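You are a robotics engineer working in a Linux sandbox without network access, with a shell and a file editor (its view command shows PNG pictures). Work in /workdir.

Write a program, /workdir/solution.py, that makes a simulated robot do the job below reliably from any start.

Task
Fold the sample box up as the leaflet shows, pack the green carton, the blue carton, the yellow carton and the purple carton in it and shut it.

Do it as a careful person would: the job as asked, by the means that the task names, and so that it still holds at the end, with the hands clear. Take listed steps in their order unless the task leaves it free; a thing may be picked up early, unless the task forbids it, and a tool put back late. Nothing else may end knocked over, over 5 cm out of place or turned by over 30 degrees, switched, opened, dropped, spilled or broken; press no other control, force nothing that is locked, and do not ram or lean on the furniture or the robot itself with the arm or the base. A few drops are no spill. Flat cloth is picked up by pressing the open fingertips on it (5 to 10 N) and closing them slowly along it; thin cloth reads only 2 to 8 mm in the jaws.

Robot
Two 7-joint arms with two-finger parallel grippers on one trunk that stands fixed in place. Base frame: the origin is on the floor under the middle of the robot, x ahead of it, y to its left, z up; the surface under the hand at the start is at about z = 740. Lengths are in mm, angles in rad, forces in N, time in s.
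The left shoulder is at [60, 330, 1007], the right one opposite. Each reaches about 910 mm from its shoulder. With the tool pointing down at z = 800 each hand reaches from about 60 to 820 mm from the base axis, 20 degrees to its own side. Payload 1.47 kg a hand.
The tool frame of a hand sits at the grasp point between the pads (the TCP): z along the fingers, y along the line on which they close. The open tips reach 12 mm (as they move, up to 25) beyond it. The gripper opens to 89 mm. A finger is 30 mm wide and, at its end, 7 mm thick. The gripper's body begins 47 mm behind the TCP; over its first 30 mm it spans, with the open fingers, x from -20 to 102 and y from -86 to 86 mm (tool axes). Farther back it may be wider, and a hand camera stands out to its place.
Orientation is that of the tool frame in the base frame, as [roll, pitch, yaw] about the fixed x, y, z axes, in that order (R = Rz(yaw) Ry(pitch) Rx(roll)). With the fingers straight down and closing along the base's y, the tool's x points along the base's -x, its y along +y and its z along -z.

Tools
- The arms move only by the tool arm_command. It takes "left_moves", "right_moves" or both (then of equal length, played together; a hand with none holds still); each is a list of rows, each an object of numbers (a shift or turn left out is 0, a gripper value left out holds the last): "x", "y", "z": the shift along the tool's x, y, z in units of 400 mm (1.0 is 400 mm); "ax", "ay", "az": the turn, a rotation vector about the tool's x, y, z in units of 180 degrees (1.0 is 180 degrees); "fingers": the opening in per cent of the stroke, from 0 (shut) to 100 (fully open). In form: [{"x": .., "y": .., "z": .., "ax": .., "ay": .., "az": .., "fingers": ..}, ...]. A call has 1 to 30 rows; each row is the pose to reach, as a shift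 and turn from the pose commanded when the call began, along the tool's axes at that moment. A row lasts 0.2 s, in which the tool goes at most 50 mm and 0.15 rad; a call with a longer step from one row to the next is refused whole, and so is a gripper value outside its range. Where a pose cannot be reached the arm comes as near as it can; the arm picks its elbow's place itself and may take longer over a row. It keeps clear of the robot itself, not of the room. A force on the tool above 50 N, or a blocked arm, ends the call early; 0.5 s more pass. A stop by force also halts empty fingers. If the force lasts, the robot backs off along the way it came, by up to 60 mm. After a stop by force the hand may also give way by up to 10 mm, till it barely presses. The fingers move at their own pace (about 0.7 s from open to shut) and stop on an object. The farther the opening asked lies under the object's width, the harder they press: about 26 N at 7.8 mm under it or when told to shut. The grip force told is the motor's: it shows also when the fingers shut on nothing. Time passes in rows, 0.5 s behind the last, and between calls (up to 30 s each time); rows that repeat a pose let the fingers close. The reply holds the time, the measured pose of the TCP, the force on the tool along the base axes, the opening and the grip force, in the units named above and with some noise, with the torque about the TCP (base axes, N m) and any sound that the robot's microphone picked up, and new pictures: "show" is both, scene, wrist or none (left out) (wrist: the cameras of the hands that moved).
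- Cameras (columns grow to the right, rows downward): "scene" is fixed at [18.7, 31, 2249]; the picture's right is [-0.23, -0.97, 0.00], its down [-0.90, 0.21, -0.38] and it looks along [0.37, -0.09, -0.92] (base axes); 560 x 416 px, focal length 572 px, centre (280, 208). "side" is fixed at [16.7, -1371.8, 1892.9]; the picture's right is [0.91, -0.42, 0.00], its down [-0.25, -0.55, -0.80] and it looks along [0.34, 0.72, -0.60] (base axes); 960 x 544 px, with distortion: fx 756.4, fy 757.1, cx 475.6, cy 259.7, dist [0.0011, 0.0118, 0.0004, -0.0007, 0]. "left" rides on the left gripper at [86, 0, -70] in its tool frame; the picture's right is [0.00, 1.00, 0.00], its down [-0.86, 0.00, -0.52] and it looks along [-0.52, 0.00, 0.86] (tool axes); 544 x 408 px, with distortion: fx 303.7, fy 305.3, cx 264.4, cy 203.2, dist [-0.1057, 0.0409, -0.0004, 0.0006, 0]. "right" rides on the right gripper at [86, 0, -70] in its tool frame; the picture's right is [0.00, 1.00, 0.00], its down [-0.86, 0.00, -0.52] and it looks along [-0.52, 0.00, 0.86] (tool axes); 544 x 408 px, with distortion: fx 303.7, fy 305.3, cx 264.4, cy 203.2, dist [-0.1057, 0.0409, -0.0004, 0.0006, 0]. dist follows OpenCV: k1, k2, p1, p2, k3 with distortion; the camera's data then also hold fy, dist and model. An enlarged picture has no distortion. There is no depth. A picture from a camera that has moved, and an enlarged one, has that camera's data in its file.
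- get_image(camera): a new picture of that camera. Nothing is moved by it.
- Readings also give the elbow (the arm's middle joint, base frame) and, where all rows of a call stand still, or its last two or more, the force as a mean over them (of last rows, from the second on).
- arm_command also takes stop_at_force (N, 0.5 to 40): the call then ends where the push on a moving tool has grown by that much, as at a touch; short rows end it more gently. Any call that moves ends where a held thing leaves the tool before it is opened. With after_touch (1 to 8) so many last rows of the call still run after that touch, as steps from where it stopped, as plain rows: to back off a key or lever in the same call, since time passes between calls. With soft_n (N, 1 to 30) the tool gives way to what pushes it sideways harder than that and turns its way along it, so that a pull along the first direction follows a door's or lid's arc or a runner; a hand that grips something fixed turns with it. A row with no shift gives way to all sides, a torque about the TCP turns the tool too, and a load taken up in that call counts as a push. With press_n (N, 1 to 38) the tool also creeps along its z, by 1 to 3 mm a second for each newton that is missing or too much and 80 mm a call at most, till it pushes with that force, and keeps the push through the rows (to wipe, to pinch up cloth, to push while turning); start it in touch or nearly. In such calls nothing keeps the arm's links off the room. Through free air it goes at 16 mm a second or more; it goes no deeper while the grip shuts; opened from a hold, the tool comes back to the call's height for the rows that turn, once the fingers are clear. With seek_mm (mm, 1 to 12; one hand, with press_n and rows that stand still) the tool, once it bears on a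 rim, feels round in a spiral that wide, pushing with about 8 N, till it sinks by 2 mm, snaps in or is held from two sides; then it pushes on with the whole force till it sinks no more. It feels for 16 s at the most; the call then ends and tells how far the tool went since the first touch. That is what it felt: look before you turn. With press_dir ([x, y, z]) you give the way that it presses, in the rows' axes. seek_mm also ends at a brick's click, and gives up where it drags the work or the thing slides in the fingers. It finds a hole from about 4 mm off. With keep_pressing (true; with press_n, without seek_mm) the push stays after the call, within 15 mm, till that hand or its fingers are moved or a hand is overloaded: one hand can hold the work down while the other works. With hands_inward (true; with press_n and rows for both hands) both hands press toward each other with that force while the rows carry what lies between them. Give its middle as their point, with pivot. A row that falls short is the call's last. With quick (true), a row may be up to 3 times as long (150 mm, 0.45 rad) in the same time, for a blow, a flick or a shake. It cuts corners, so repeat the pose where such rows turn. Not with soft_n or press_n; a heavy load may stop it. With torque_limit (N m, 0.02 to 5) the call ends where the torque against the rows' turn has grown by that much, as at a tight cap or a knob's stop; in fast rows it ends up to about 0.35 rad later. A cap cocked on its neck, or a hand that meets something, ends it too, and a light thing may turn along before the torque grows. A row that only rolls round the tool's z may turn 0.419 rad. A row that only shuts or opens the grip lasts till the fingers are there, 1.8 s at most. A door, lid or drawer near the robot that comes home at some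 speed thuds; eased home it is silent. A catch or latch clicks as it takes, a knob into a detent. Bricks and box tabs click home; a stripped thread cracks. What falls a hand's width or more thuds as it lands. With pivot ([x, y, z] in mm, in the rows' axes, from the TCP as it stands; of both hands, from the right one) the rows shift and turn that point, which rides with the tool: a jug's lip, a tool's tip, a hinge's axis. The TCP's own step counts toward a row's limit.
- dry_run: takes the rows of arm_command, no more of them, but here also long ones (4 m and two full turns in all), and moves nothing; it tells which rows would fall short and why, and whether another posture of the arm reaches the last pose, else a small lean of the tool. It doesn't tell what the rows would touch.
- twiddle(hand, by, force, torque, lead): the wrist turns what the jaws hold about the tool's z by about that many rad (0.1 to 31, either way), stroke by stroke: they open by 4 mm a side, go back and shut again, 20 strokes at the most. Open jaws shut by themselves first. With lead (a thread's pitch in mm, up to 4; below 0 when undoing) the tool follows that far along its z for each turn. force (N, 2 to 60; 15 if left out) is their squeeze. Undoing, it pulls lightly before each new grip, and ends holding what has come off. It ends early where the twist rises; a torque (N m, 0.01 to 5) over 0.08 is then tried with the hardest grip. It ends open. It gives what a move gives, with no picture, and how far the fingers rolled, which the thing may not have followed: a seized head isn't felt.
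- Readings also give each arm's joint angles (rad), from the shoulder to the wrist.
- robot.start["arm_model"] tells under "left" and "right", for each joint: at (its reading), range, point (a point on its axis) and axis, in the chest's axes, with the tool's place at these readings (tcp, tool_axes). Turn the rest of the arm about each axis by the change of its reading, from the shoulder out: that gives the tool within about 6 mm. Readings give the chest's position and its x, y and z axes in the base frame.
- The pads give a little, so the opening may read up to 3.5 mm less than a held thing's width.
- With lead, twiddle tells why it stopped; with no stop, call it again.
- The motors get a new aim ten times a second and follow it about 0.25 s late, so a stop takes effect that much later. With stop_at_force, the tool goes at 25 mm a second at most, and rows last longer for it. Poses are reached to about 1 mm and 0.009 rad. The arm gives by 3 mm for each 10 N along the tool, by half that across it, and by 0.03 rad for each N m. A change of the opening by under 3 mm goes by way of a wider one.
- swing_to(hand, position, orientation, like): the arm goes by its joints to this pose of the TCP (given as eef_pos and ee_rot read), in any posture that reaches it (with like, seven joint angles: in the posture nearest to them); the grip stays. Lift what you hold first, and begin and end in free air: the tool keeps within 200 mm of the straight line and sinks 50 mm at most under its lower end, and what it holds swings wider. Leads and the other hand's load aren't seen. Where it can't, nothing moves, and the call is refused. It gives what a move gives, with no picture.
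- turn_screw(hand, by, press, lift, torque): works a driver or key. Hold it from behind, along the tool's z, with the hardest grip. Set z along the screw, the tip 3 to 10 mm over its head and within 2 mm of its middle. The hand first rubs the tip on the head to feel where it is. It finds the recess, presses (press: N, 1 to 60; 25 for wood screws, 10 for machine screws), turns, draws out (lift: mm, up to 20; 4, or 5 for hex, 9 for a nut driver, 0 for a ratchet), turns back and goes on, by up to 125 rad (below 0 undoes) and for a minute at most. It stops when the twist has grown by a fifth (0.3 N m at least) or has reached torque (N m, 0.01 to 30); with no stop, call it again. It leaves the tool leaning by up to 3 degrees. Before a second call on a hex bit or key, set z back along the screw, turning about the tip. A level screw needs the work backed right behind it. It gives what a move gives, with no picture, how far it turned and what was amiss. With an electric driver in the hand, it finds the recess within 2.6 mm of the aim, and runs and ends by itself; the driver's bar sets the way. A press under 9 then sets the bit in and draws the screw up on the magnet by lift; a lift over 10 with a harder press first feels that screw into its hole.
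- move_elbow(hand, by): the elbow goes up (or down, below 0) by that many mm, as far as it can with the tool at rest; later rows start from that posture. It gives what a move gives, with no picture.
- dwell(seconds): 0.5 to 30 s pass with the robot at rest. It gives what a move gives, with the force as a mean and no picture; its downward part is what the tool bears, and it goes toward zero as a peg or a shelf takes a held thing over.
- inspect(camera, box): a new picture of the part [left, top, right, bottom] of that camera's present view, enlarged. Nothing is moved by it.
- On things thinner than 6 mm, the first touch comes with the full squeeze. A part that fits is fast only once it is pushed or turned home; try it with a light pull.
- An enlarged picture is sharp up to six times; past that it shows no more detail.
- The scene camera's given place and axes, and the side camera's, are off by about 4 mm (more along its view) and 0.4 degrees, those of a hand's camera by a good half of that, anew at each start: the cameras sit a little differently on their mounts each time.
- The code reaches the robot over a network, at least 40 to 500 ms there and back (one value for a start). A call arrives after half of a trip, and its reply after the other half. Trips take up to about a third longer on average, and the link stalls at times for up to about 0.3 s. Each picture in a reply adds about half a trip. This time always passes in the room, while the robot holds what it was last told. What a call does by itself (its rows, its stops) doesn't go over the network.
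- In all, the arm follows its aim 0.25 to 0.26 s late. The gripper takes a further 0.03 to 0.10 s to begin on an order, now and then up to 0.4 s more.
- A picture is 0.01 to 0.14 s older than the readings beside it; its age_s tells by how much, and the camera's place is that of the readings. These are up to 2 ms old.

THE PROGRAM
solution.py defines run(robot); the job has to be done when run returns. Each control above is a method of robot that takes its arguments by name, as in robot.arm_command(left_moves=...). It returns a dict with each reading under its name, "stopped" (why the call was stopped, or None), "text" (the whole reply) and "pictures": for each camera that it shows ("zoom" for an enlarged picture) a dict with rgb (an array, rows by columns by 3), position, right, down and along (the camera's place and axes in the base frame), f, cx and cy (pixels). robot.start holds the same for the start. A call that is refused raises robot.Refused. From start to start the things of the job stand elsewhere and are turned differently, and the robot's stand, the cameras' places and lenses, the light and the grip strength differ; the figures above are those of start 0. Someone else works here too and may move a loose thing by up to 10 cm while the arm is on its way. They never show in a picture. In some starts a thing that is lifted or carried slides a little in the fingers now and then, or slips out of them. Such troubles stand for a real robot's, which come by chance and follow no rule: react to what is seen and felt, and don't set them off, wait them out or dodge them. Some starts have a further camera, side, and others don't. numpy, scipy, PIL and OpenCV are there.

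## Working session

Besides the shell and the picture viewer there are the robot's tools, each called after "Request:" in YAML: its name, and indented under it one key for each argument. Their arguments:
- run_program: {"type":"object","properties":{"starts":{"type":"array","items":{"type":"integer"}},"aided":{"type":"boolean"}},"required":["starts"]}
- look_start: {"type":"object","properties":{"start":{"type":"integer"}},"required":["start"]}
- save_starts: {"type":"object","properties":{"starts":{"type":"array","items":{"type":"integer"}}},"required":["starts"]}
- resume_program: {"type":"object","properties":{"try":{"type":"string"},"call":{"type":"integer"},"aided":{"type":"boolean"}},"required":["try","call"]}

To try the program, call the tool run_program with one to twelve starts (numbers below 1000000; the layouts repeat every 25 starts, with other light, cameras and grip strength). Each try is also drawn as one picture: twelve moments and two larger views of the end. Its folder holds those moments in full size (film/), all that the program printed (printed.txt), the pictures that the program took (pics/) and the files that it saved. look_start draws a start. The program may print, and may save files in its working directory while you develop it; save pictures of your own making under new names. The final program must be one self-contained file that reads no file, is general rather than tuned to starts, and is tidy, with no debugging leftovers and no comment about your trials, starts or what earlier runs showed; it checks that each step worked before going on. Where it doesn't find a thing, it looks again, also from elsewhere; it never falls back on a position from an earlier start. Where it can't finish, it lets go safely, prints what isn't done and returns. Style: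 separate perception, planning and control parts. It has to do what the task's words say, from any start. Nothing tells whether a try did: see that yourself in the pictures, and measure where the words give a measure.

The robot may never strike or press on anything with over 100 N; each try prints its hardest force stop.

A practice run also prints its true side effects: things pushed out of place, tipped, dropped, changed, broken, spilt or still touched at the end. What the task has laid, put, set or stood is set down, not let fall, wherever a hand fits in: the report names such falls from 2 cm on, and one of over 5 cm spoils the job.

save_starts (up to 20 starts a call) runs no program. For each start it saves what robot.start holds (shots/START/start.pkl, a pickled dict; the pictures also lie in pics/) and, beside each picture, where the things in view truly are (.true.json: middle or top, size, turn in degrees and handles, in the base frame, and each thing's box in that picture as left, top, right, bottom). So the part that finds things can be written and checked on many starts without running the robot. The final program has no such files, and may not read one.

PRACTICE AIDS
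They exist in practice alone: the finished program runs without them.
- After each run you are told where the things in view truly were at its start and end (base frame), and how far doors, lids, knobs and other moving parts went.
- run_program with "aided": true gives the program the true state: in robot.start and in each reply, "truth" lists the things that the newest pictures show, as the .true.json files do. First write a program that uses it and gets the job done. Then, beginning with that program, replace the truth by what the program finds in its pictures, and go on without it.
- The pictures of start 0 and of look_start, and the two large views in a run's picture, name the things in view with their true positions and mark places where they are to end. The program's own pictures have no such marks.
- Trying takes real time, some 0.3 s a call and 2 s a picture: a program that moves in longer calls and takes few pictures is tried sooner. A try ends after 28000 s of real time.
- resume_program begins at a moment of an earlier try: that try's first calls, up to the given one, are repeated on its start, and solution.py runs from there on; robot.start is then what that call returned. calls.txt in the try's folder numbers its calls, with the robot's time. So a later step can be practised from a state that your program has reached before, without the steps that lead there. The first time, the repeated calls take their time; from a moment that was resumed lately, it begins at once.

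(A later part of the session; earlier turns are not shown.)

```bash
cd /workdir; sed -n 1200,1825p solution.py
```

```text
        return met

    def seat_front(self, box):
        """Press the top of the front wall square."""
        def tips(z):
            return box.tip((50, -54, z), leaning(X, 0, -X), 0)

        self.travel({"right": tips(46)}, 60)
        for z in (35, 31, 28):
            self.move({"right": tips(z)}, step=3, rest=2)
            if self.force("right")[2] > 23:
                break
        self.move({"right": tips(50)}, step=8)

    def pry_lid(self, box, edge):
        """Lift lid and back wall together by the far edge of the right wing. Where that edge is off the
        bench already, the pad goes some way below it."""
        out, camera, radius = rot_z(-12) @ Y, rot_z(-12) @ X, 133.8

        def pad(x, y, z, lean=0):
            return box.tip((x, y, z), leaning(out, lean, camera), 50, out, -X)

        def on_edge(angle, depth, dz):
            return pad(111 - 0.25 * max(depth, 0), 59 + radius * cosd(angle) - depth, radius * sind(angle) + dz,
                       6 * max(0, 1 - angle / 50))

        first = azimuth(edge - (59, 0))
        if first < 8:
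            self.travel({"right": on_edge(0, -9, 8)})
            first, below, depth = 0, 0, self.push_edge("right", box, lambda d: on_edge(0, d, -2.8), out, 9)
        else:
            below, depth = 12, 9
            self.travel({"right": on_edge(first, -12, -below)})
        arc = [first] + [a for a in (1, 3, 6, 10, 15, 20, 26, 32, 38, 44, 50, 58, 66, 74, 82) if a > first]
        self.move({"right": [on_edge(a, depth * (1 - a / 100), -max(below, 18 * (a / 90) ** 2)) for a in arc]},
                  step=20, rest=2)
        self.move({"right": [pad(110, 130, 95), pad(112, 160, 80), pad(185, 165, 85)]}, step=35)

    def raise_back(self, box, edge):
        """Stand the lid up, draw the back wall upright by the flap, then lay the lid out flat with
        the flap held upright, which creases it. Returns whether the flap stayed between the fingers."""
        def pad(y, z, width, lean=0):
            return box.tip((70, y, z), leaning(-Y, lean, X), width, Y)

        def pinch(z):
            self.move({"right": [pad(62, z, w) for w in (60, 40, 20, 8, 0) if w < self.width("right") + 2]}, rest=3)
            return self.width("right") > 1.8

        sweep = [(222, 72), (195, 76), (172, 92), (148, 106), (120, 118), (90, 123), (62, 124)]
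        first = max(0, sum(y > edge[0] + 38 for y, _ in sweep[:5]) - 1)
        self.travel({"right": pad(*sweep[first], 85)}, 175)
        self.move({"right": [pad(y, z, 85) for y, z in sweep[first + 1:]]}, step=25, rest=1)
        if not pinch(124):
            return False
        self.move({"right": pad(40, 124, 0, 10)}, step=3, rest=10, press_n=7, press_dir=[0, 0, -1])
        self.trim("right")
        self.move({"right": self.aim["right"].opened(14)})
        self.move({"right": pad(62, 132, 40)}, step=12, rest=1)
        self.trim("right")
        if not pinch(132):
            return False
        radii = {a: 141 - 17 * sind(a) ** 2 for a in range(77, -1, -11)}
        self.move({"right": [pad(59 + r * cosd(a), 9 + r * sind(a), 0) for a, r in radii.items()]}, step=30, rest=1)
        held = self.width("right") > 1.8
        self.move({"right": self.aim["right"].opened(14)})
        return held

    def crease_flap(self, box):
        """Tip the flap, which stands between the fingers, over a little further."""
        def pad(angle, radius, width=45, lean=6, x=35):
            point = (x, 202.1 + radius * cosd(angle) + 1.5 * sind(angle), 1.5 + radius * sind(angle) - 1.5 * cosd(angle))
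            return box.tip(point, leaning(Y, lean, X), width, Y)

        self.move({"right": [pad(90, 8, 15, 0, 70), pad(90, 14, 30, 0, 70), pad(90, 18, 45, 0, 70), pad(90, 18)]}, step=15)
        self.move({"right": [pad(a, 22) for a in np.linspace(100, 128, 4)]}, step=8, rest=1)
        self.move({"right": [pad(100, 24), pad(70, 28), pad(50, 36), pad(80, 65)]}, step=12)


class Closer:
    """Shuts the lid with the right hand, while the left keeps the box from sliding."""

    ACROSS, GAP, AJAR = 22, 38.0, 21

    def __init__(self, hands, box, edge):
        self.hands, self.box, self.edge = hands, box, edge
        self.first = max(16, azimuth(edge - (59, 0)) - 20)

    def spanning(self, far, near, shift=0.0):
        """The pose with the two fingertips at these Y and Z."""
        lean = azimuth(far - near)
        return self.box.tip((self.ACROSS, far[0] + shift, far[1]), leaning(-Y, lean, X), np.linalg.norm(far - near), Y)

    def on_lid(self, opening, near, shift=0.0):
        """The near fingertip at this Y and Z, the far one on top of the lid."""
        offset = vec(near) - lid_point(0, -1.5, opening)
        along, under = offset @ (-cosd(opening), sind(opening)), offset @ (-sind(opening), -cosd(opening))
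        far = lid_point(along - math.sqrt(self.GAP ** 2 - under ** 2), -1.5, opening)
        return self.spanning(far, vec(near), shift)

    def front_stop(self, y):
        return self.box.tip((-15, y, 26), rot(X, 12) @ leaning(-X, 25, -Y), 0, corner=Y)

    def back_stop(self, y):
        return self.box.tip((self.ACROSS + 12, y, 14), leaning(-X, 30, Y), 0, corner=-Y)

    def behind(self, angle):
        """The far fingertip behind the lid, at this angle about the foot of the back wall."""
        point = (self.ACROSS, 52.5 + 141 * cosd(angle) + angle / 18.75, 141 * sind(angle) - 12.5 - angle / 15)
        return self.box.tip(point, leaning(Y, 6 * max(0, 1 - angle / 50), X), 80, Y)

    def approach(self):
        """Bring the right hand down clear of the lid's edge, and the left one near the front wall."""
        clear = max(0, self.edge[0] + 31 - 52.5 - 141 * cosd(self.first))
        self.hands.travel({"right": self.behind(self.first).shifted(self.box.R @ Y * clear),
                           "left": self.front_stop(-71).shifted(self.box.R @ (-20, 0, 30))}, max(110, self.edge[1] + 45))

    def swing_over(self):
        """Bring the lid over from behind till it is just ajar and the wings are inside the walls. The
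        finger slides outward on the way, which draws the back wall upright."""
        def over(opening):
            far = lid_point(np.interp(opening, (40, 80), (96, 86)), -1.5, opening)
            return self.spanning(far, far - (62, 0))

        hands, arc = self.hands, [a for a in (20, 25, 32, 40, 48, 56, 64, 72, 80, 86) if a > self.first]
        hands.move({"left": [self.front_stop(-70), self.front_stop(-62)],
                    "right": [hands.aim["right"], self.behind(self.first)]}, step=6)
        hands.move({"right": [self.behind(a) for a in arc]}, step=22, rest=1)
        for openings in ((80, 70, 60, 50, 40), (30, self.AJAR)):
            hands.move({"right": [over(e) for e in openings]}, step=12, rest=2)
            if np.linalg.norm(hands.force("right")) > 9:
                hands.move({"right": [over(e) for e in (50, 65, 80)] + [over(80).shifted(0, 0, 45)]}, step=12)
                raise Setback("the lid is caught on its way down")

    def back_up(self):
        """Move the left hand from the front wall round to the back wall."""
        hands, box = self.hands, self.box
        out = self.front_stop(-72).shifted(box.R @ (-5, 0, 4))
        aside = box.tip((-230, -20, 170), leaning(X, 0, X), 0)
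        behind = [self.back_stop(y).shifted(box.R @ (x, 0, z)) for x, y, z in ((-184, 110, 116), (-74, 85, 36), (0, 72, 0))]
        hands.move({"left": [out, out.shifted(box.R @ (-100, -8, 80)), aside] + behind}, rest=1)
        hands.trim("left")
        hands.move({"left": self.back_stop(60.5)}, step=4, rest=1)

    def tuck(self):
        """Bend the flap in with the near finger, lower it behind the front wall and press the lid home."""
        hands, box, ajar = self.hands, self.box, self.AJAR
        far = lid_point(70, -1.5, ajar)
        hands.move({"right": [self.spanning(far, lid_point(146, 0, ajar)), self.spanning(far, lid_point(135, 18, ajar)),
                              self.on_lid(ajar, lid_point(122, 18, ajar))]}, step=8, rest=1)
        shift, flap = 2.0, lid_point(103.5, 18, ajar)
        for _ in range(3):
            hands.move({"right": self.on_lid(ajar, flap, shift), "left": self.back_stop(58.5)}, step=4, rest=2)
            pushed_back = box.from_base(hands.fingertip("left"))[1] - FINGER_WIDTH / 2 - 60.5
            lack = flap[0] + pushed_back - box.from_base(hands.fingertip("right", box.R @ -Y))[1]
            if abs(lack) < 1:
                break
            shift += np.clip(lack, -4, 5)
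        hands.move({"right": [self.on_lid(e, lid_point(103.5, 18, e), shift) for e in (16, 12.5)]}, step=4, rest=1)
        for opening, near in ((9, (-47, 41)), (6, (-54, 41.5)), (3, (-57, 45)), (0, (-57, 47))):
            pushing = opening > 7
            hands.move({"right": self.on_lid(opening, near, shift * pushing),
                        "left": self.back_stop(58.5 if pushing else 60)}, step=4, rest=2)
            if hands.force("right")[2] > 14:
                break
        hands.wait(4)
        hands.move({"right": hands.aim["right"].shifted(0, 0, 25)}, step=5)
        away = [self.back_stop(y).shifted(box.R @ (x, 0, z)) for x, y, z in ((0, 75, 0), (-94, 90, 86), (-230, 60, 150))]
        hands.move({"left": away}, step=25)

# =============================================================================
# The job
# =============================================================================

SURVEYS = [[(430, 170, 17), (660, 170, 32)], [(340, 260, 12), (560, 280, 25)], [(520, 130, 20), (730, 240, 35)]]
LID_PARTS = ("lid", "flap", "left wing", "right wing")
FRONT_LOCKED = {"front": 89, "top": 92, "inner": 86}
FRONT_RAISED = [{"front": a, "top": 0.8 * a, "inner": 2} for a in (50, 40, 30, 20, 10, 0)]
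FRONT_CURLED = [{"front": a, "top": 56, "inner": b} for a in (52, 42, 62) for b in (30, 42)]
LID_STATES = [{"back": a, "lid": b} for a, b in ((87, 92), (85, 75), (75, 70), (62, 58), (52, 50), (45, 38), (38, 28), (28, 28),
                                                 (20, 27), (14, 26), (12, 20), (10, 15), (6, 10), (3, 5), (0, 0))]
LID_RESTING = {"back": 12, "lid": 20}
LID_LOOSE = {"back": 6, "lid": 8}


class Job:
    """What is known of the scene, and the steps. A step returns whether it is seen to be done."""

    def __init__(self, robot):
        self.hands = Folder(robot)
        self.mounts = {hand: np.zeros(6) for hand in HANDS}
        self.overview, self.bench, self.box, self.lost = [], None, None, False
        self.folds, self.cartons, self.packed, self.retaken = {}, {}, [], set()

    def steps(self):
        return [("find the box and the cartons", self.take_stock),
                ("lay the blank out at the front of the bench", self.lay_out),
                *[(f"fold the {h} side up", partial(self.fold_side, h)) for h in HANDS[::-1]],
                *[(f"fold the {h} ears in", partial(self.fold_ears, h)) for h in HANDS],
                ("roll the front wall into its slots", self.fold_front),
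                ("fold the back wall up", self.fold_back),
                ("fold the flap", self.fold_flap),
                *[(f"fold the {h} wing", partial(self.fold_wing, h)) for h in HANDS[::-1]],
                *[(f"pack the {name} carton", partial(self.pack, list(SLOTS)[:i + 1])) for i, name in enumerate(SLOTS)],
                ("shut the lid", self.shut)]

    def attempt(self, step, tries=8):
        reason, upset = "it was not seen to work", False
        for count in range(tries):
            try:
                if self.cartons and (upset or count > 1):
                    self.look_round(count)
                if step(count):
                    return
            except Setback as setback:
                reason, upset = str(setback), True
                self.hands.back_off()
        raise Trouble(reason)

    # ---- looking ----

    def picture(self, hand):
        reply = self.hands.take(self.hands.robot.get_image(camera=hand))
        return View(hand, reply["pictures"][hand], self.mounts[hand], self.hands.solids(hand))

    def survey(self, count):
        views = []
        for x, y, tilt in SURVEYS[count % len(SURVEYS)]:
            self.hands.travel({h: gaze((x, -SIGN[h] * y, TABLE_Z), 520, tilt) for h in HANDS}, 175)
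            views += [self.picture(hand) for hand in HANDS]
        return views

    def locate_box(self, views, yaws):
        frame = search_box(views, self.folds, yaws)
        seen = frame and BoxSighting(views, frame, self.folds, self.lid_slack())
        if not (seen and seen.sure):
            raise Setback("the box was not found")
        self.box, self.folds, self.lost = seen.frame, seen.folds, False

    def look_round(self, count):
        """See where the loose cartons lie now, and the box if it is lost. A carton that has tipped is laid flat."""
        self.hands.retire(*HANDS)
        if self.folds.get("back") == 0:
            self.folds.update(LID_RESTING)
        views = self.survey(count - 1)
        loose = [name for name in SLOTS if name not in self.packed]
        for name in loose:
            self.cartons[name] = self.find(views, name) or self.cartons[name]
        if self.lost:
            self.locate_box(views, self.box.yaw + np.arange(-90, 91, 3))
        for name in loose if self.folds.get("left side") else ():
            tipped = find_tipped_carton(views, name, self.bench, self.packed_solids(), self.box)
            if tipped:
                self.lay_flat(name, *tipped)

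    def find(self, views, name):
        return find_carton(views, name, self.bench, self.packed_solids())

    def find_carton_again(self, name):
        views = []
        for count in range(len(SURVEYS)):
            views += self.survey(count)
            found = self.find(views, name)
            if found:
                return found
        raise Trouble(f"the {name} carton was not found")

    def sight(self, hand, states=({},), loose=None, parts=PANELS, ahead=47, roll=15):
        """Look at the box with one hand and bring its frame and folds up to date. Returns the picture."""
        if OTHER[hand] not in self.hands.holds and not self.hands.load:
            self.hands.retire(OTHER[hand])
        target, views = self.box.to_base((0, ahead, 0)), []
        tilt = np.interp(target[0], (350, 550), (10, 22))
        for pose in (gaze(target, 360, tilt, SIGN[hand] * roll), gaze(target, 420, tilt + 10, SIGN[hand] * (roll + 8))):
            self.hands.travel({hand: pose}, self.clearance())
            views.append(self.picture(hand))
            folds = likeliest_folds(views, self.box, [{**self.folds, **state} for state in states])
            seen = BoxSighting(views, self.box, folds, loose or {}, parts)
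            if seen.sure:
                self.box, self.folds = seen.frame, seen.folds
                return views[-1]
        self.lost = True
        raise Setback("the box is not where it was")

    def glance(self, hand, *cartons):
        """Make sure, from wherever the hand is, that the box hasn't been moved."""
< truncated lines 286-303 >
...cartons.items()
                                       if other not in (name, *self.packed)]

    def standing_panels(self):
        return [solid for solid in self.box_solids() if solid[:, 2].max() > TABLE_Z + 7]

    # ---- getting ready ----

    def take_stock(self, count):
        for hand in HANDS * 2 if count == 0 else ():
            ready = Pose((380, -330 * SIGN[hand], 1100), leaning(-X, 17, X))
            if abs(heading(hand, self.hands.pose(hand))) > 30 or np.linalg.norm(self.hands.pose(hand).p - ready.p) > 20:
                self.hands.swing(hand, ready)
        self.overview = self.overview[-4:] + self.survey(count)
        self.bench = Bench(self.overview)
        self.locate_box(self.overview, range(-180, 180, 3))
        self.bench.account_for(self.box_solids())
        self.cartons = {name: self.find(self.overview, name) for name in SLOTS}
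        if None in self.cartons.values():
            return False
        self.bench.account_for([*self.box_solids(), *self.other_cartons(None)])
        return True

    def lay_out(self, count):
        self.align()
        views = []
        for hand in HANDS:
            self.hands.retire(OTHER[hand])
            s, target = SIGN[hand], self.box.to_base(MIDDLE)
            for distance, tilt, roll, turn in ((420, 17, 0, 0), (370, 5, 0, 80), (310, 8, 20, -45)):
                self.hands.travel({hand: gaze(target, distance + 20 * count, tilt, s * roll, s * turn)})
                views.append(self.picture(hand))
        mounts = calibrate_cameras(views, self.box)
        if not mounts:
            self.sight("right")
            return False
        self.mounts = mounts
        self.box = BoxSighting(views, self.box, {}, {}).frame
        return True

    def askew(self):
        """Whether the box lies too far from where it is worked on."""
        goal = work_frame(self.bench)
        slack = (25, 25, 10) if self.folds.get("front", 0) > 80 else (6.5, 25, 4)
        return (np.abs((self.box.x - goal.x - 1.5, self.box.y - goal.y, wrap(self.box.yaw - goal.yaw))) > slack).any()

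    def slides_to(self, goal):
        if not self.askew():
            return []
        if self.folds.get("front", 0) > 80:
            return [Tow(self.box, goal)]
        return plan_drags(self.box, goal, self.bench, WALL_EDGES if self.folds.get("right side", 0) > 60 else FLAT_EDGES)

    def align(self):
        """Slide the box to where it is worked on, unless it is there; cartons in the way are put aside."""
        goal = work_frame(self.bench)
        for _ in range(8):
            slides = self.slides_to(goal)
            zone = working_zone(self.bench, goal, [solid for slide in slides for solid in slide.swept(self.folds)])
            in_the_way = [name for name, frame in self.cartons.items() if name not in self.packed
                          and (self.bench.plan.footprint([carton_solid(frame)]) & zone).any()]
            for name in in_the_way:
                self.park(name, zone)
            if not slides:
                return
            if not in_the_way:
                self.hands.retire(*HANDS)
                self.lost = True
                (self.hands.tow if isinstance(slides[0], Tow) else self.hands.slide)(slides[0], self.clearance())
                self.box, self.lost = slides[0].frames[-1], False
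            self.sight("left" if self.box.y > goal.y + 1 else "right", loose=self.lid_slack())
        raise Trouble("the box could not be brought to the front of the bench")

    # ---- folding ----

    def hold_floor(self, hand, at, axes, force, **how):
        """Hold the floor down with one hand, and see with the other where the box has come to lie."""
        self.align()
        if not self.hands.holds_at(hand, at):
            self.hands.retire(OTHER[hand])
            self.hands.hold(hand, Hold(self.box, at, axes), force, self.clearance())
            self.sight(OTHER[hand], **how)

    def hold_tray(self, hand, y):
        self.hold_floor(hand, (35 * SIGN[hand], y), leaning(SIGN[hand] * X, 22, Y), 24)

    def lid_hold(self, hand):
        return Hold(self.box, (52 * SIGN[hand], 137), leaning(SIGN[hand] * X, 12, SIGN[hand] * X))

    def holds_lid(self, hand):
        return self.hands.holds_at(hand, self.lid_hold(hand).at)

    def hold_lid(self, hand, force):
        if not self.hands.holds:
            self.let_lid_rise()
            self.align()
        if self.holds_lid(hand):
            self.hands.bear(hand, force)
        else:
            self.hands.hold(hand, self.lid_hold(hand), force, self.clearance())
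        self.folds.update(back=0, lid=0)

    def fold_up(self, hand, panel, hinge, length, radius, angle):
        out, flat = SIGN[hand] * X, self.folds.get(panel, 0) < 25
        if flat:
            self.hands.pry(hand, self.box, hinge, out, length, Y)
        self.hands.fold_over(hand, self.box, hinge, out, radius, Y, angle, 6, not flat)

    def fold_side(self, hand, count):
        side, ears = f"{hand} side", [f"{hand} back ear", f"{hand} front ear"]
        self.hold_tray(OTHER[hand], 0)
        self.fold_up(hand, side, (106.5 * SIGN[hand], 0), 35.1, 29, 176)
        states = [{side: a, **dict.fromkeys(ears, -42 if a > 60 else 0)} for a in range(94, -1, -6)]
        self.sight(hand, states, {side: 2, **dict.fromkeys(ears, 15)})
        return self.folds[side] > 86

    def fold_ears(self, hand, count):
        def look(options):
            self.sight(hand, [dict(zip(ears, angles)) for angles in itertools.product(*options)])

        ears, angles = {f"{hand} back ear": 1, f"{hand} front ear": -1}, (91, 30, 0, -42, -75)
        self.hold_tray(OTHER[hand], 0 if hand == "left" else 20)
        if count:
            look((self.folds[ear], *angles) for ear in ears)
        jammed = [ear for ear, end in ears.items() if self.folds[ear] < 75 and not self.hands.fold_ear(hand, self.box, end)]
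        self.folds[f"{hand} side"] = 89
        look(angles[ear in jammed:] for ear in ears)
        return all(self.folds[ear] > 75 for ear in ears)

    def fold_front(self, count):
        hands = self.hands
        self.hold_tray("left", 20)
        hands.bear("left", 35)
        if self.folds.get("front", 0) < 30:
            hands.raise_front(self.box)
            self.sight("right", FRONT_RAISED, {"front": 8, "top": 15})
            if self.folds["front"] < 30:
                return False
        if hands.roll_front(self.box, self.folds.get("inner", 0) > 20):
            hands.seat_front(self.box)
        self.sight("right", [FRONT_LOCKED] + FRONT_CURLED + FRONT_RAISED, {"front": 5})
        return self.folds["front"] > 80

    def fold_back(self, count):
        hands, lid = self.hands, {"states": LID_STATES[4:], "loose": LID_LOOSE}
        self.hold_floor("left", (-30, -22), leaning(-X, 12, -X), 30, **lid)
        if lid_edge(self.folds)[1] < 65:
            hands.pry_lid(self.box, lid_edge(self.folds))
            self.sight("right", **lid)
            if lid_edge(self.folds)[1] < 65:
                return False
        if not hands.raise_back(self.box, lid_edge(self.folds)):
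            hands.move({"right": hands.aim["right"].opened(60)})
            hands.move({"right": hands.aim["right"].at_least(190)})
            self.sight("right", **lid)
            return False
        self.hold_lid("left", 14)
        hands.crease_flap(self.box)
        self.folds["flap"] = 52
        return True

    def sight_lid(self, hand, panel, angles):
        self.sight(hand, [{panel: a} for a in angles], {panel: 6}, LID_PARTS, 140, 12)

    def fold_flap(self, count):
        self.hold_lid("left", 31)
        if count:
            self.hands.fold_over("right", self.box, (35, 202.1), Y, 22, X, 118 + 10 * count, 1, True)
        self.sight_lid("right", "flap", range(92, 0, -8))
        return self.folds["flap"] > 35

    def fold_wing(self, hand, count):
        wing = f"{hand} wing"
        ready = self.holds_lid(OTHER[hand])
        self.hold_lid(OTHER[hand], 31)
        if not ready:
            self.hands.release(hand)
            self.sight_lid(hand, wing, [self.folds.get(wing, 0)])
        self.fold_up(hand, wing, (102 * SIGN[hand], 155), 27, 22, 178)
        self.sight_lid(hand, wing, range(96, -1, -6))
        return self.folds[wing] > 86

    def let_lid_rise(self):
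        self.hands.retire(*HANDS)
        self.sight("right", LID_STATES[4:-1], LID_LOOSE)

    # ---- packing ----

    def in_box(self, carton):
        return bool((np.abs(self.box.from_base(carton.origin))[:2] < (105, 57)).all())

    def take_up(self, name, plan):
        """Hover over a carton, see how it lies now and pick it up. plan(carton) gives the grip and
        the place to take it to, and these are returned."""
        surveyed = False
        for _ in range(4):
            carton = self.cartons[name]
            grip, place = plan(carton)
            self.hands.retire(OTHER[grip.hand])
            self.hands.travel({grip.hand: grip.pose(carton, 80, 18)}, self.clearance())
            view = self.picture(grip.hand)
            known = surveyed or self.in_box(carton)
            seen = carton_shows(view, name, carton) and (carton if known else fit_carton([view], carton))
            seen = seen or self.find([view], name)
            near = seen and math.hypot(seen.x - carton.x, seen.y - carton.y) < 12 and abs(wrap(seen.yaw - carton.yaw, 180)) < 12
            seen, surveyed = seen or self.find_carton_again(name), not seen
            self.cartons[name] = Frame(seen.x, seen.y, carton.yaw + wrap(seen.yaw - carton.yaw, 180))
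            if near:
                self.hands.pick(grip, self.cartons[name], CARD * self.in_box(seen))
                return grip, place
        raise Setback(f"the {name} carton is not where it was")

    def carry(self, name, grip, goal):
        raised = lid_edge(self.folds)[1] > 15
        self.hands.carry(grip, way_round(self.box, grip, self.cartons[name], goal) if raised else [goal])

    def park(self, name, zone):
        grip, place = self.take_up(name, lambda carton: plan_parking(
            carton, self.other_cartons(name), self.standing_panels(), self.bench, zone))
        self.carry(name, grip, place)
        if not self.hands.put(grip, place, 0, grip.gap):
            raise Setback("the place for a carton is not free")
        self.cartons[name] = place

    def packing_plan(self, name, carton):
        grips = carton_grips(carton, self.other_cartons(name) + self.standing_panels(), self.bench, (0, 180))
        return (grips[0], None) if grips else None

    def pack(self, names, count):
        """Put in whichever of these cartons is not yet in the box."""
        return all(name in self.packed or self.put_in(name) for name in names) and set(names) <= set(self.packed)

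    def put_in(self, name):
        hands = self.hands
        if hands.holds or self.folds["back"] == 0:
            self.let_lid_rise()
        if self.in_box(self.cartons[name]) and self.put_straight(name):
            return True
        if self.askew():
            self.align()
        if not self.packing_plan(name, self.cartons[name]):
            self.park(name, working_zone(self.bench, self.box, []))
        grip, _ = self.take_up(name, lambda carton: self.packing_plan(name, carton) or self.give_way(name))
        beside = self.box.to_base((210 * SIGN[grip.hand], 0, 0))
        self.carry(name, grip, Frame(*beside[:2], slot_frame(self.box, name, grip).yaw))
        self.sight(OTHER[grip.hand], loose=LID_LOOSE)
        hands.retire(OTHER[grip.hand])
        slot = slot_frame(self.box, name, grip)
        hands.carry(grip, [slot])
        self.glance(grip.hand, carton_solid(slot) + CARRY_HEIGHT * Z)
        if not hands.put(grip, slot, CARD, 6):
            raise Setback(f"the {name} carton does not go into its place")
        self.cartons[name] = slot
        return self.in_its_place(name, grip.hand)

    def put_straight(self, name):
        """See how a carton has come to lie in the box, and draw it clear if the fingers can't get round it.
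        Returns whether it can stay as it is; if not, it is to be picked up and set down again."""
        hand = "left" if SLOTS[name][0] < 0 else "right"
        for _ in range(4):
            view = self.sight(hand, loose=LID_LOOSE, ahead=20, roll=8)
            seen, slot = self.find([view], name) or self.find_carton_again(name), slot_frame(self.box, name)
            turn, shift = wrap(seen.yaw - slot.yaw, 180), slot.origin - seen.origin
            self.cartons[name] = Frame(seen.x, seen.y, slot.yaw + turn)
            free = self.packing_plan(name, seen) or not self.in_box(seen)
            if np.linalg.norm(shift) < 5 and abs(turn) < 6 and (name in self.retaken or not free):
                return self.in_its_place(name, hand)
            if free:
                self.retaken.add(name)
                return False
            self.hands.retire(hand)
            self.hands.hold(OTHER[hand], self.lid_hold(OTHER[hand]), 20, self.clearance())
            if not self.hands.draw_over(hand, self.cartons[name], shift):
                self.lay_flat(name, 90 * SIGN[hand], self.box.from_base(seen.origin)[1], True)
                return False
            self.hands.retire(*HANDS)
        raise Setback(f"the {name} carton lies awry in the box")

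    def lay_flat(self, name, x, y, inside):
        self.hands.retire(*HANDS)
        self.hands.lay_flat(self.box, x, y, inside)
        self.cartons[name] = self.find_carton_again(name)

    def in_its_place(self, name, hand):
        view = self.sight(hand, loose=LID_LOOSE, ahead=20, roll=8)
        self.packed = [n for n in self.packed + [name] if carton_shows(view, n, slot_frame(self.box, n))]
        return name in self.packed

    @staticmethod
    def give_way(name):
        raise Setback(f"the {name} carton can't be taken by its ends")

    def shut(self, count):
        if count:
            self.sight("right", LID_STATES, LID_LOOSE)
        if self.folds["back"] + self.folds["lid"] < 115:
            self.align()
        self.hands.retire(*HANDS)
        closer = Closer(self.hands, self.box, lid_edge(self.folds))
        closer.approach()
        self.glance("left")
        closer.swing_over()
        closer.back_up()
        closer.tuck()
        self.folds.update(LID_STATES[0])
        self.hands.retire("left")
        self.sight("right", LID_STATES, {"lid": 5, "back": 1}, ahead=10, roll=45)
        self.hands.retire(*HANDS)
        return self.folds["back"] + self.folds["lid"] > 174


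def run(robot):
    job = Job(robot)
    steps = job.steps()
    for index, (what, step) in enumerate(steps):
        try:
            job.attempt(step)
        except Exception as trouble:
            print(f"Could not {what}: {trouble}.")
            print("Not done: " + "; ".join(text for text, _ in steps[index:]) + ".")
            with contextlib.suppress(Trouble, robot.Refused):
                job.hands.back_off()
            return
    print("The box is folded, packed and shut.")
```

Request:
run_program:
  starts: [312,313,314,315,316,317,318,319,320,321,322,323]
  aided: false

```text
start 312: the program ran to its end; ended at 750 s after 349 calls; force stops 0; side effects: none; picture: runs/075_start312/film.png
truly, at the start (base frame, mm): sample box middle [598.0, 15.0, 742.0], turned -63.0 degrees; green carton middle [563.0, 297.0, 750.0], turned 41.0 degrees; sample box inside top [600.0, 16.0, 743.0], turned -63.0 degrees; blue carton middle [785.0, 309.0, 750.0], turned -59.0 degrees; yellow carton middle [578.0, -175.0, 752.0], turned 51.0 degrees; purple carton middle [621.0, -316.0, 750.0], turned 88.0 degrees; sample box inner wall middle [493.0, -39.0, 742.0], turned to -0.0 degrees (shut 90.0, open 0.0); sample box wall top middle [511.0, -30.0, 742.0], turned to -0.0 degrees (shut 90.0, open 0.0); sample box right front ear middle [586.0, -130.0, 741.0], turned to -0.0 degrees (shut 90.0, open 0.0); sample box front wall middle [530.0, -20.0, 742.0], turned to -0.0 degrees (shut 90.0, open 0.0); sample box left front ear middle [473.0, 90.0, 741.0], turned to 0.0 degrees (shut 90.0, open 0.0); sample box right side middle [655.0, -95.0, 742.0], turned to -0.0 degrees (shut 90.0, open 0.0); sample box left side middle [541.0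, 126.0, 741.0], turned to 0.0 degrees (shut 90.0, open 0.0); sample box left back ear middle [609.0, 160.0, 741.0], turned to 0.0 degrees (shut 90.0, open 0.0); sample box right back ear middle [722.0, -60.0, 742.0], turned to 0.0 degrees (shut 90.0, open 0.0); sample box back wall middle [666.0, 50.0, 742.0], turned to -0.0 degrees (shut 90.0, open 0.0)
truly, at the end (base frame, mm): sample box middle [479.0, -22.0, 741.0], turned -92.0 degrees; green carton middle [507.0, 27.0, 753.0], turned -2.0 degrees; sample box inside top [480.0, -22.0, 743.0], turned -92.0 degrees; blue carton middle [463.0, 29.0, 753.0], turned -2.0 degrees; yellow carton middle [504.0, -69.0, 753.0], turned -1.0 degrees; purple carton middle [458.0, -68.0, 753.0], turned -2.0 degrees; green plug middle [527.0, -482.0, 746.0], turned 177.0 degrees; white plug middle [453.0, -494.0, 746.0], turned 177.0 degrees; black plug middle [564.0, -482.0, 746.0], turned 177.0 degrees; red plug middle [490.0, -506.0, 746.0], turned 177.0 degrees; sample box right side middle [475.0, -128.0, 759.0], turned to 90.4 degrees (shut 90.0, open 0.0); sample box right lid wing middle [480.0, -122.0, 764.0], turned to 97.7 degrees (shut 90.0, open 0.0); blue plug middle [601.0, -494.0, 746.0], turned 177.0 degrees; sample box right back ear middle [531.0, -110.0, 759.0], turned to 91.0 degrees (shut 90.0, open 0.0); sample box right front ear middle [420.0, -105.0, 759.0], turned to 89.4 degrees (shut 90.0, open 0.0); yellow plug middle [638.0, -506.0, 746.0], turned 177.0 degrees
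truly, parts that move: sample box inner wall turns from 90 (shut) to 0 (open) degrees: -0 at the start, -0.5 to 110.9 on the way, 90.6 at the end; sample box wall top turns from 90 (shut) to 0 (open) degrees: -0 at the start, -0.7 to 98.5 on the way, 88.3 at the end; sample box right front ear turns from 90 (shut) to 0 (open) degrees: -0 at the start, -77 to 172 on the way, 89.4 at the end; sample box front wall turns from 90 (shut) to 0 (open) degrees: -0 at the start, -0 to 92 on the way, 89.1 at the end; sample box left front ear turns from 90 (shut) to 0 (open) degrees: 0 at the start, -74.3 to 172 on the way, 89.4 at the end; sample box right side turns from 90 (shut) to 0 (open) degrees: -0 at the start, -0 to 159.8 on the way, 90.4 at the end; sample box left side turns from 90 (shut) to 0 (open) degrees: 0 at the start, 0 to 159 on the way, 90.2 at the end; sample box left back ear turns from 90 (shut) to 0 (open) degrees: 0 at the start, -74.3 to 170.2 on the way, 89.2 at the end
The box is folded, packed and shut.

start 313: the program ran to its end; ended at 761 s after 327 calls; force stops 0; side effects: none; picture: runs/075_start313/film.png
truly, at the start (base frame, mm): sample box middle [554.0, 138.0, 742.0], turned 168.0 degrees; green carton middle [495.0, 354.0, 750.0], turned 74.0 degrees; sample box inside top [554.0, 136.0, 743.0], turned 168.0 degrees; blue carton middle [394.0, 305.0, 750.0], turned -140.0 degrees; yellow carton middle [467.0, -247.0, 750.0], turned 56.0 degrees; purple carton middle [345.0, -44.0, 750.0], turned 29.0 degrees; sample box lid flap middle [509.0, -73.0, 742.0], turned to -0.0 degrees (shut 90.0, open 0.0); sample box lid middle [523.0, -7.0, 742.0], turned to 0.0 degrees (shut 90.0, open 0.0); sample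 box right lid wing middle [410.0, 15.0, 742.0], turned to 0.0 degrees (shut 90.0, open 0.0); sample box back wall middle [538.0, 63.0, 742.0], turned to -0.0 degrees (shut 90.0, open 0.0); sample box right back ear middle [417.0, 90.0, 742.0], turned to 0.0 degrees (shut 90.0, open 0.0); sample box left lid wing middle [634.0, -34.0, 742.0], turned to 0.0 degrees (shut 90.0, open 0.0); sample box left back ear middle [659.0, 37.0, 742.0], turned to 0.0 degrees (shut 90.0, open 0.0); sample box right side middle [433.0, 164.0, 742.0], turned to -0.0 degrees (shut 90.0, open 0.0); sample box left side middle [676.0, 112.0, 742.0], turned to -0.0 degrees (shut 90.0, open 0.0); sample box front wall middle [570.0, 213.0, 742.0], turned to -0.0 degrees (shut 90.0, open 0.0)
truly, at the end (base frame, mm): sample box middle [398.0, -21.0, 741.0], turned -92.0 degrees; green carton middle [427.0, 25.0, 753.0], turned -2.0 degrees; sample box inside top [399.0, -21.0, 743.0], turned -92.0 degrees; blue carton middle [379.0, 26.0, 753.0], turned 178.0 degrees; yellow carton middle [423.0, -70.0, 753.0], turned -2.0 degrees; purple carton middle [377.0, -67.0, 753.0], turned -2.0 degrees; black plug middle [464.0, -482.0, 746.0], turned 177.0 degrees; green plug middle [427.0, -482.0, 746.0], turned 177.0 degrees; blue plug middle [501.0, -494.0, 746.0], turned 177.0 degrees; yellow plug middle [538.0, -506.0, 746.0], turned 177.0 degrees; red plug middle [390.0, -506.0, 746.0], turned 177.0 degrees; sample box right side middle [394.0, -127.0, 759.0], turned to 90.1 degrees (shut 90.0, open 0.0); sample box right lid wing middle [400.0, -121.0, 763.0], turned to 99.1 degrees (shut 90.0, open 0.0); sample box right back ear middle [450.0, -109.0, 759.0], turned to 92.6 degrees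 (shut 90.0, open 0.0); white plug middle [353.0, -494.0, 746.0], turned 177.0 degrees; sample box left side middle [401.0, 85.0, 759.0], turned to 90.1 degrees (shut 90.0, open 0.0)
truly, parts that move: sample box lid flap turns from 90 (shut) to 0 (open) degrees: -0 at the start, -8 to 112.2 on the way, 84.4 at the end; sample box lid turns from 90 (shut) to 0 (open) degrees: 0 at the start, -0.2 to 94.6 on the way, 94.6 at the end; sample box right lid wing turns from 90 (shut) to 0 (open) degrees: 0 at the start, 0 to 167.9 on the way, 99.1 at the end; sample box back wall turns from 90 (shut) to 0 (open) degrees: -0 at the start, -0 to 90.8 on the way, 86.5 at the end; sample box right back ear turns from 90 (shut) to 0 (open) degrees: 0 at the start, -75.8 to 171 on the way, 92.6 at the end; sample box left lid wing turns from 90 (shut) to 0 (open) degrees: 0 at the start, 0 to 170.8 on the way, 101 at the end; sample box left back ear turns from 90 (shut) to 0 (open) degrees: 0 at the start, -77.6 to 169.1 on the way, 89.2 at the end; sample box right side turns from 90 (shut) to 0 (open) degrees: -0 at the start, -0 to 159.5 on the way, 90.1 at the end
The box is folded, packed and shut.

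start 314: the program ran to its end; ended at 838 s after 359 calls; force stops 0; side effects: none; picture: runs/075_start314/film.png
truly, at the start (base frame, mm): sample box middle [503.0, 1.0, 742.0], turned 17.0 degrees; green carton middle [297.0, 118.0, 750.0], turned -18.0 degrees; sample box inside top [502.0, 3.0, 743.0], turned 17.0 degrees; blue carton middle [359.0, 295.0, 750.0], turned -152.0 degrees; yellow carton middle [551.0, -182.0, 750.0], turned -78.0 degrees; purple carton middle [383.0, -237.0, 750.0], turned -25.0 degrees; sample box lid middle [459.0, 143.0, 742.0], turned to 0.0 degrees (shut 90.0, open 0.0); sample box lid flap middle [439.0, 207.0, 742.0], turned to -0.0 degrees (shut 90.0, open 0.0); sample box back wall middle [480.0, 75.0, 742.0], turned to -0.0 degrees (shut 90.0, open 0.0); sample box left lid wing middle [349.0, 111.0, 742.0], turned to 0.0 degrees (shut 90.0, open 0.0); sample box left back ear middle [362.0, 37.0, 742.0], turned to 0.0 degrees (shut 90.0, open 0.0); sample box right lid wing middle [568.0, 179.0, 742.0], turned to 0.0 degrees (shut 90.0, open 0.0); sample box right back ear middle [599.0, 110.0, 742.0], turned to 0.0 degrees (shut 90.0, open 0.0); sample box left side middle [384.0, -35.0, 742.0], turned to -0.0 degrees (shut 90.0, open 0.0); sample box right side middle [622.0, 38.0, 742.0], turned to -0.0 degrees (shut 90.0, open 0.0); sample box front wall middle [526.0, -72.0, 742.0], turned to -0.0 degrees (shut 90.0, open 0.0)
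truly, at the end (base frame, mm): sample box middle [359.0, -19.0, 741.0], turned -91.0 degrees; green carton middle [387.0, 29.0, 753.0], turned 179.0 degrees; sample box inside top [360.0, -19.0, 743.0], turned -91.0 degrees; blue carton middle [342.0, 28.0, 753.0], turned 179.0 degrees; yellow carton middle [386.0, -67.0, 753.0], turned 179.0 degrees; purple carton middle [336.0, -65.0, 753.0], turned 179.0 degrees; blue plug middle [451.0, -444.0, 746.0], turned 177.0 degrees; yellow plug middle [488.0, -456.0, 746.0], turned 177.0 degrees; black plug middle [414.0, -432.0, 746.0], turned 177.0 degrees; green plug middle [377.0, -432.0, 746.0], turned 177.0 degrees; red plug middle [340.0, -456.0, 746.0], turned 177.0 degrees; white plug middle [303.0, -444.0, 746.0], turned 177.0 degrees; sample box right back ear middle [412.0, -106.0, 758.0], turned to 92.7 degrees (shut 90.0, open 0.0); sample box right lid wing middle [362.0, -118.0, 764.0], turned to 101.9 degrees (shut 90.0, open 0.0); sample box right side middle [357.0, -125.0, 759.0], turned to 91.1 degrees (shut 90.0, open 0.0); sample box left back ear middle [416.0, 66.0, 759.0], turned to 89.2 degrees (shut 90.0, open 0.0)
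truly, parts that move: sample box lid turns from 90 (shut) to 0 (open) degrees: 0 at the start, -0.2 to 93.9 on the way, 93.9 at the end; sample box lid flap turns from 90 (shut) to 0 (open) degrees: -0 at the start, -10 to 121.1 on the way, 85 at the end; sample box back wall turns from 90 (shut) to 0 (open) degrees: -0 at the start, -0 to 90.9 on the way, 86.5 at the end; sample box left lid wing turns from 90 (shut) to 0 (open) degrees: 0 at the start, 0 to 172 on the way, 101.9 at the end; sample box left back ear turns from 90 (shut) to 0 (open) degrees: 0 at the start, -76.4 to 172 on the way, 89.2 at the end; sample box right lid wing turns from 90 (shut) to 0 (open) degrees: 0 at the start, 0 to 172 on the way, 101.9 at the end; sample box right back ear turns from 90 (shut) to 0 (open) degrees: 0 at the start, -76.7 to 169.9 on the way, 92.7 at the end; sample box left side turns from 90 (shut) to 0 (open) degrees: -0 at the start, -0.1 to 159.7 on the way, 90.4 at the end
The box is folded, packed and shut.

start 315: the program ran to its end; ended at 785 s after 319 calls; force stops 0; side effects: none; picture: runs/075_start315/film.png
truly, at the start (base frame, mm): sample box middle [600.0, -101.0, 742.0], turned -136.0 degrees; green carton middle [594.0, 247.0, 750.0], turned 14.0 degrees; sample box inside top [601.0, -102.0, 743.0], turned -136.0 degrees; blue carton middle [502.0, 130.0, 750.0], turned -5.0 degrees; yellow carton middle [457.0, -274.0, 750.0], turned -105.0 degrees; purple carton middle [789.0, -338.0, 750.0], turned 101.0 degrees; sample box right side middle [511.0, -188.0, 742.0], turned to -0.0 degrees (shut 90.0, open 0.0); sample box right front ear middle [458.0, -132.0, 742.0], turned to -0.0 degrees (shut 90.0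, open 0.0); sample box right back ear middle [564.0, -242.0, 742.0], turned to 0.0 degrees (shut 90.0, open 0.0); sample box inner wall middle [518.0, -17.0, 742.0], turned to 0.0 degrees (shut 90.0, open 0.0); sample box wall top middle [532.0, -31.0, 742.0], turned to 0.0 degrees (shut 90.0, open 0.0); sample box front wall middle [547.0, -46.0, 742.0], turned to -0.0 degrees (shut 90.0, open 0.0); sample box right lid wing middle [623.0, -289.0, 742.0], turned to 0.0 degrees (shut 90.0, open 0.0); sample box left front ear middle [635.0, 40.0, 742.0], turned to -0.0 degrees (shut 90.0, open 0.0); sample box back wall middle [654.0, -156.0, 742.0], turned to -0.0 degrees (shut 90.0, open 0.0); sample box lid middle [703.0, -207.0, 742.0], turned to 0.0 degrees (shut 90.0, open 0.0)
truly, at the end (base frame, mm): sample box middle [479.0, -20.0, 741.0], turned -91.0 degrees; green carton middle [508.0, 27.0, 753.0], turned -1.0 degrees; sample box inside top [480.0, -20.0, 743.0], turned -91.0 degrees; blue carton middle [461.0, 26.0, 753.0], turned -1.0 degrees; yellow carton middle [505.0, -69.0, 753.0], turned 180.0 degrees; purple carton middle [459.0, -69.0, 753.0], turned 0.0 degrees; sample box right side middle [477.0, -127.0, 759.0], turned to 90.6 degrees (shut 90.0, open 0.0); sample box right lid wing middle [482.0, -120.0, 765.0], turned to 100.5 degrees (shut 90.0, open 0.0); sample box right back ear middle [532.0, -107.0, 759.0], turned to 92.4 degrees (shut 90.0, open 0.0); sample box right front ear middle [422.0, -105.0, 759.0], turned to 89.4 degrees (shut 90.0, open 0.0); sample box left side middle [480.0, 86.0, 759.0], turned to 90.4 degrees (shut 90.0, open 0.0); sample box left lid wing middle [484.0, 79.0, 765.0], turned to 100.6 degrees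 (shut 90.0, open 0.0); sample box left back ear middle [536.0, 65.0, 759.0], turned to 89.2 degrees (shut 90.0, open 0.0); sample box left front ear middle [424.0, 65.0, 759.0], turned to 89.4 degrees (shut 90.0, open 0.0); white plug middle [453.0, -594.0, 746.0], turned 177.0 degrees; blue plug middle [601.0, -594.0, 746.0], turned 177.0 degrees
truly, parts that move: sample box right side turns from 90 (shut) to 0 (open) degrees: -0 at the start, -0.1 to 159.2 on the way, 90.6 at the end; sample box right front ear turns from 90 (shut) to 0 (open) degrees: -0 at the start, -74.9 to 171.5 on the way, 89.4 at the end; sample box right back ear turns from 90 (shut) to 0 (open) degrees: 0 at the start, -74.9 to 171.8 on the way, 92.4 at the end; sample box inner wall turns from 90 (shut) to 0 (open) degrees: 0 at the start, -0.3 to 110.7 on the way, 92.5 at the end; sample box wall top turns from 90 (shut) to 0 (open) degrees: 0 at the start, -0.4 to 98.5 on the way, 86.3 at the end; sample box front wall turns from 90 (shut) to 0 (open) degrees: -0 at the start, -0 to 91.9 on the way, 89.1 at the end; sample box right lid wing turns from 90 (shut) to 0 (open) degrees: 0 at the start, 0 to 170 on the way, 100.5 at the end; sample box left front ear turns from 90 (shut) to 0 (open) degrees: -0 at the start, -75.8 to 172 on the way, 89.4 at the end
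The box is folded, packed and shut.

start 316: the program ran to its end; ended at 764 s after 319 calls; force stops 0; side effects: none; picture: runs/075_start316/film.png
truly, at the start (base frame, mm): sample box middle [479.0, -120.0, 741.0], turned -55.0 degrees; green carton middle [387.0, 188.0, 750.0], turned 95.0 degrees; sample box inside top [480.0, -119.0, 743.0], turned -55.0 degrees; blue carton middle [503.0, 171.0, 750.0], turned -22.0 degrees; yellow carton middle [570.0, -396.0, 750.0], turned 98.0 degrees; purple carton middle [563.0, -309.0, 750.0], turned -22.0 degrees; sample box right front ear middle [487.0, -265.0, 741.0], turned to 0.0 degrees (shut 90.0, open 0.0); sample box left back ear middle [471.0, 25.0, 741.0], turned to 0.0 degrees (shut 90.0, open 0.0); sample box left lid wing middle [537.0, 60.0, 741.0], turned to 0.0 degrees (shut 90.0, open 0.0); sample box right side middle [550.0, -221.0, 741.0], turned to 0.0 degrees (shut 90.0, open 0.0); sample box left side middle [408.0, -18.0, 741.0], turned to 0.0 degrees (shut 90.0, open 0.0); sample box inner wall middle [382.0, -187.0, 741.0], turned to 0.0 degrees (shut 90.0, open 0.0); sample box wall top middle [399.0, -175.0, 741.0], turned to -0.0 degrees (shut 90.0, open 0.0); sample box front wall middle [416.0, -163.0, 741.0], turned to -0.0 degrees (shut 90.0, open 0.0); sample box right back ear middle [612.0, -178.0, 741.0], turned to 0.0 degrees (shut 90.0, open 0.0); sample box left front ear middle [345.0, -62.0, 741.0], turned to 0.0 degrees (shut 90.0, open 0.0)
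truly, at the end (base frame, mm): sample box middle [400.0, -17.0, 741.0], turned -92.0 degrees; green carton middle [429.0, 28.0, 753.0], turned -3.0 degrees; sample box inside top [402.0, -18.0, 743.0], turned -92.0 degrees; blue carton middle [383.0, 31.0, 753.0], turned 178.0 degrees; yellow carton middle [424.0, -65.0, 753.0], turned -2.0 degrees; purple carton middle [379.0, -65.0, 753.0], turned -2.0 degrees; sample box right side middle [396.0, -124.0, 759.0], turned to 90.2 degrees (shut 90.0, open 0.0); sample box right lid wing middle [401.0, -117.0, 764.0], turned to 101.9 degrees (shut 90.0, open 0.0); sample box right back ear middle [452.0, -106.0, 759.0], turned to 91.4 degrees (shut 90.0, open 0.0); sample box left side middle [404.0, 89.0, 759.0], turned to 90.1 degrees (shut 90.0, open 0.0); sample box left lid wing middle [409.0, 83.0, 764.0], turned to 97.8 degrees (shut 90.0, open 0.0); black plug middle [464.0, -582.0, 746.0], turned 177.0 degrees; sample box left back ear middle [460.0, 67.0, 759.0], turned to 89.2 degrees (shut 90.0, open 0.0); green plug middle [427.0, -582.0, 746.0], turned 177.0 degrees; blue plug middle [501.0, -594.0, 746.0], turned 177.0 degrees; yellow plug middle [538.0, -606.0, 746.0], turned 177.0 degrees
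truly, parts that move: sample box right front ear turns from 90 (shut) to 0 (open) degrees: 0 at the start, -77.1 to 171 on the way, 89.4 at the end; sample box left back ear turns from 90 (shut) to 0 (open) degrees: 0 at the start, -77.1 to 170 on the way, 89.2 at the end; sample box left lid wing turns from 90 (shut) to 0 (open) degrees: 0 at the start, 0 to 166 on the way, 97.8 at the end; sample box right side turns from 90 (shut) to 0 (open) degrees: 0 at the start, 0 to 159.9 on the way, 90.2 at the end; sample box left side turns from 90 (shut) to 0 (open) degrees: 0 at the start, 0 to 159.9 on the way, 90.1 at the end; sample box inner wall turns from 90 (shut) to 0 (open) degrees: 0 at the start, -1.1 to 111 on the way, 93.4 at the end; sample box wall top turns from 90 (shut) to 0 (open) degrees: -0 at the start, -0.4 to 98.5 on the way, 85.4 at the end; sample box front wall turns from 90 (shut) to 0 (open) degrees: -0 at the start, -0 to 91.9 on the way, 89.1 at the end
The box is folded, packed and shut.

start 317: the program ran to its end; ended at 107 s after 94 calls; force stops 0; side effects: none; picture: runs/075_start317/film.png
truly, at the start (base frame, mm): sample box middle [469.0, -56.0, 742.0], turned -154.0 degrees; green carton middle [437.0, 207.0, 750.0], turned 157.0 degrees; sample box inside top [469.0, -58.0, 743.0], turned -154.0 degrees; blue carton middle [610.0, 133.0, 750.0], turned -146.0 degrees; yellow carton middle [620.0, -317.0, 750.0], turned -130.0 degrees; purple carton middle [656.0, 7.0, 750.0], turned 36.0 degrees; sample box inner wall middle [416.0, 49.0, 742.0], turned to 0.0 degrees (shut 90.0, open 0.0); sample box wall top middle [425.0, 31.0, 742.0], turned to 0.0 degrees (shut 90.0, open 0.0); sample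 box left front ear middle [546.0, 67.0, 742.0], turned to -0.0 degrees (shut 90.0, open 0.0); sample box front wall middle [435.0, 12.0, 742.0], turned to -0.0 degrees (shut 90.0, open 0.0); sample box right back ear middle [391.0, -179.0, 742.0], turned to 0.0 degrees (shut 90.0, open 0.0); sample box right lid wing middle [432.0, -242.0, 742.0], turned to 0.0 degrees (shut 90.0, open 0.0); sample box back wall middle [503.0, -125.0, 742.0], turned to -0.0 degrees (shut 90.0, open 0.0); sample box right side middle [357.0, -111.0, 742.0], turned to -0.0 degrees (shut 90.0, open 0.0); sample box lid middle [534.0, -189.0, 742.0], turned to 0.0 degrees (shut 90.0, open 0.0); sample box left side middle [580.0, -2.0, 742.0], turned to -0.0 degrees (shut 90.0, open 0.0)
truly, at the end (base frame, mm): sample box middle [469.0, -56.0, 742.0], turned -154.0 degrees; green carton middle [437.0, 207.0, 750.0], turned 157.0 degrees; sample box inside top [469.0, -58.0, 743.0], turned -154.0 degrees; blue carton middle [610.0, 133.0, 750.0], turned -146.0 degrees; yellow carton middle [620.0, -317.0, 750.0], turned -130.0 degrees; purple carton middle [656.0, 7.0, 750.0], turned 36.0 degrees; sample box right lid wing middle [432.0, -242.0, 742.0], turned to 0.0 degrees (shut 90.0, open 0.0); sample box lid flap middle [564.0, -250.0, 742.0], turned to -0.0 degrees (shut 90.0, open 0.0); sample box lid middle [534.0, -189.0, 742.0], turned to 0.0 degrees (shut 90.0, open 0.0); sample box right back ear middle [391.0, -179.0, 742.0], turned to 0.0 degrees (shut 90.0, open 0.0); sample box back wall middle [503.0, -125.0, 742.0], turned to -0.0 degrees (shut 90.0, open 0.0); sample box left lid wing middle [638.0, -141.0, 742.0], turned to 0.0 degrees (shut 90.0, open 0.0); black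 plug middle [464.0, -582.0, 746.0], turned 177.0 degrees; sample box right side middle [357.0, -111.0, 742.0], turned to -0.0 degrees (shut 90.0, open 0.0); green plug middle [427.0, -582.0, 746.0], turned 177.0 degrees; blue plug middle [501.0, -594.0, 746.0], turned 177.0 degrees
truly, parts that move: sample box inner wall turns from 90 (shut) to 0 (open) degrees: 0 at the start, 0 to 0 on the way, 0 at the end; sample box wall top turns from 90 (shut) to 0 (open) degrees: 0 at the start, 0 to 0 on the way, 0 at the end; sample box left front ear turns from 90 (shut) to 0 (open) degrees: -0 at the start, -0 to -0 on the way, -0 at the end; sample box front wall turns from 90 (shut) to 0 (open) degrees: -0 at the start, -0 to -0 on the way, -0 at the end; sample box right back ear turns from 90 (shut) to 0 (open) degrees: 0 at the start, 0 to 0 on the way, 0 at the end; sample box right lid wing turns from 90 (shut) to 0 (open) degrees: 0 at the start, 0 to 0 on the way, 0 at the end; sample box back wall turns from 90 (shut) to 0 (open) degrees: -0 at the start, -0 to -0 on the way, -0 at the end; sample box right side turns from 90 (shut) to 0 (open) degrees: -0 at the start, -0 to -0 on the way, -0 at the end
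Could not find the box and the cartons: a side of the bench was not found.
Not done: find the box and the cartons; lay the blank out at the front of the bench; fold the right side up; fold the left side up; fold the left ears in; fold the right ears in; roll the front wall into its slots; fold the back wall up; fold the flap; fold the right wing; fold the left wing; pack the green carton; pack the blue carton; pack the yellow carton; pack the purple carton; shut the lid.

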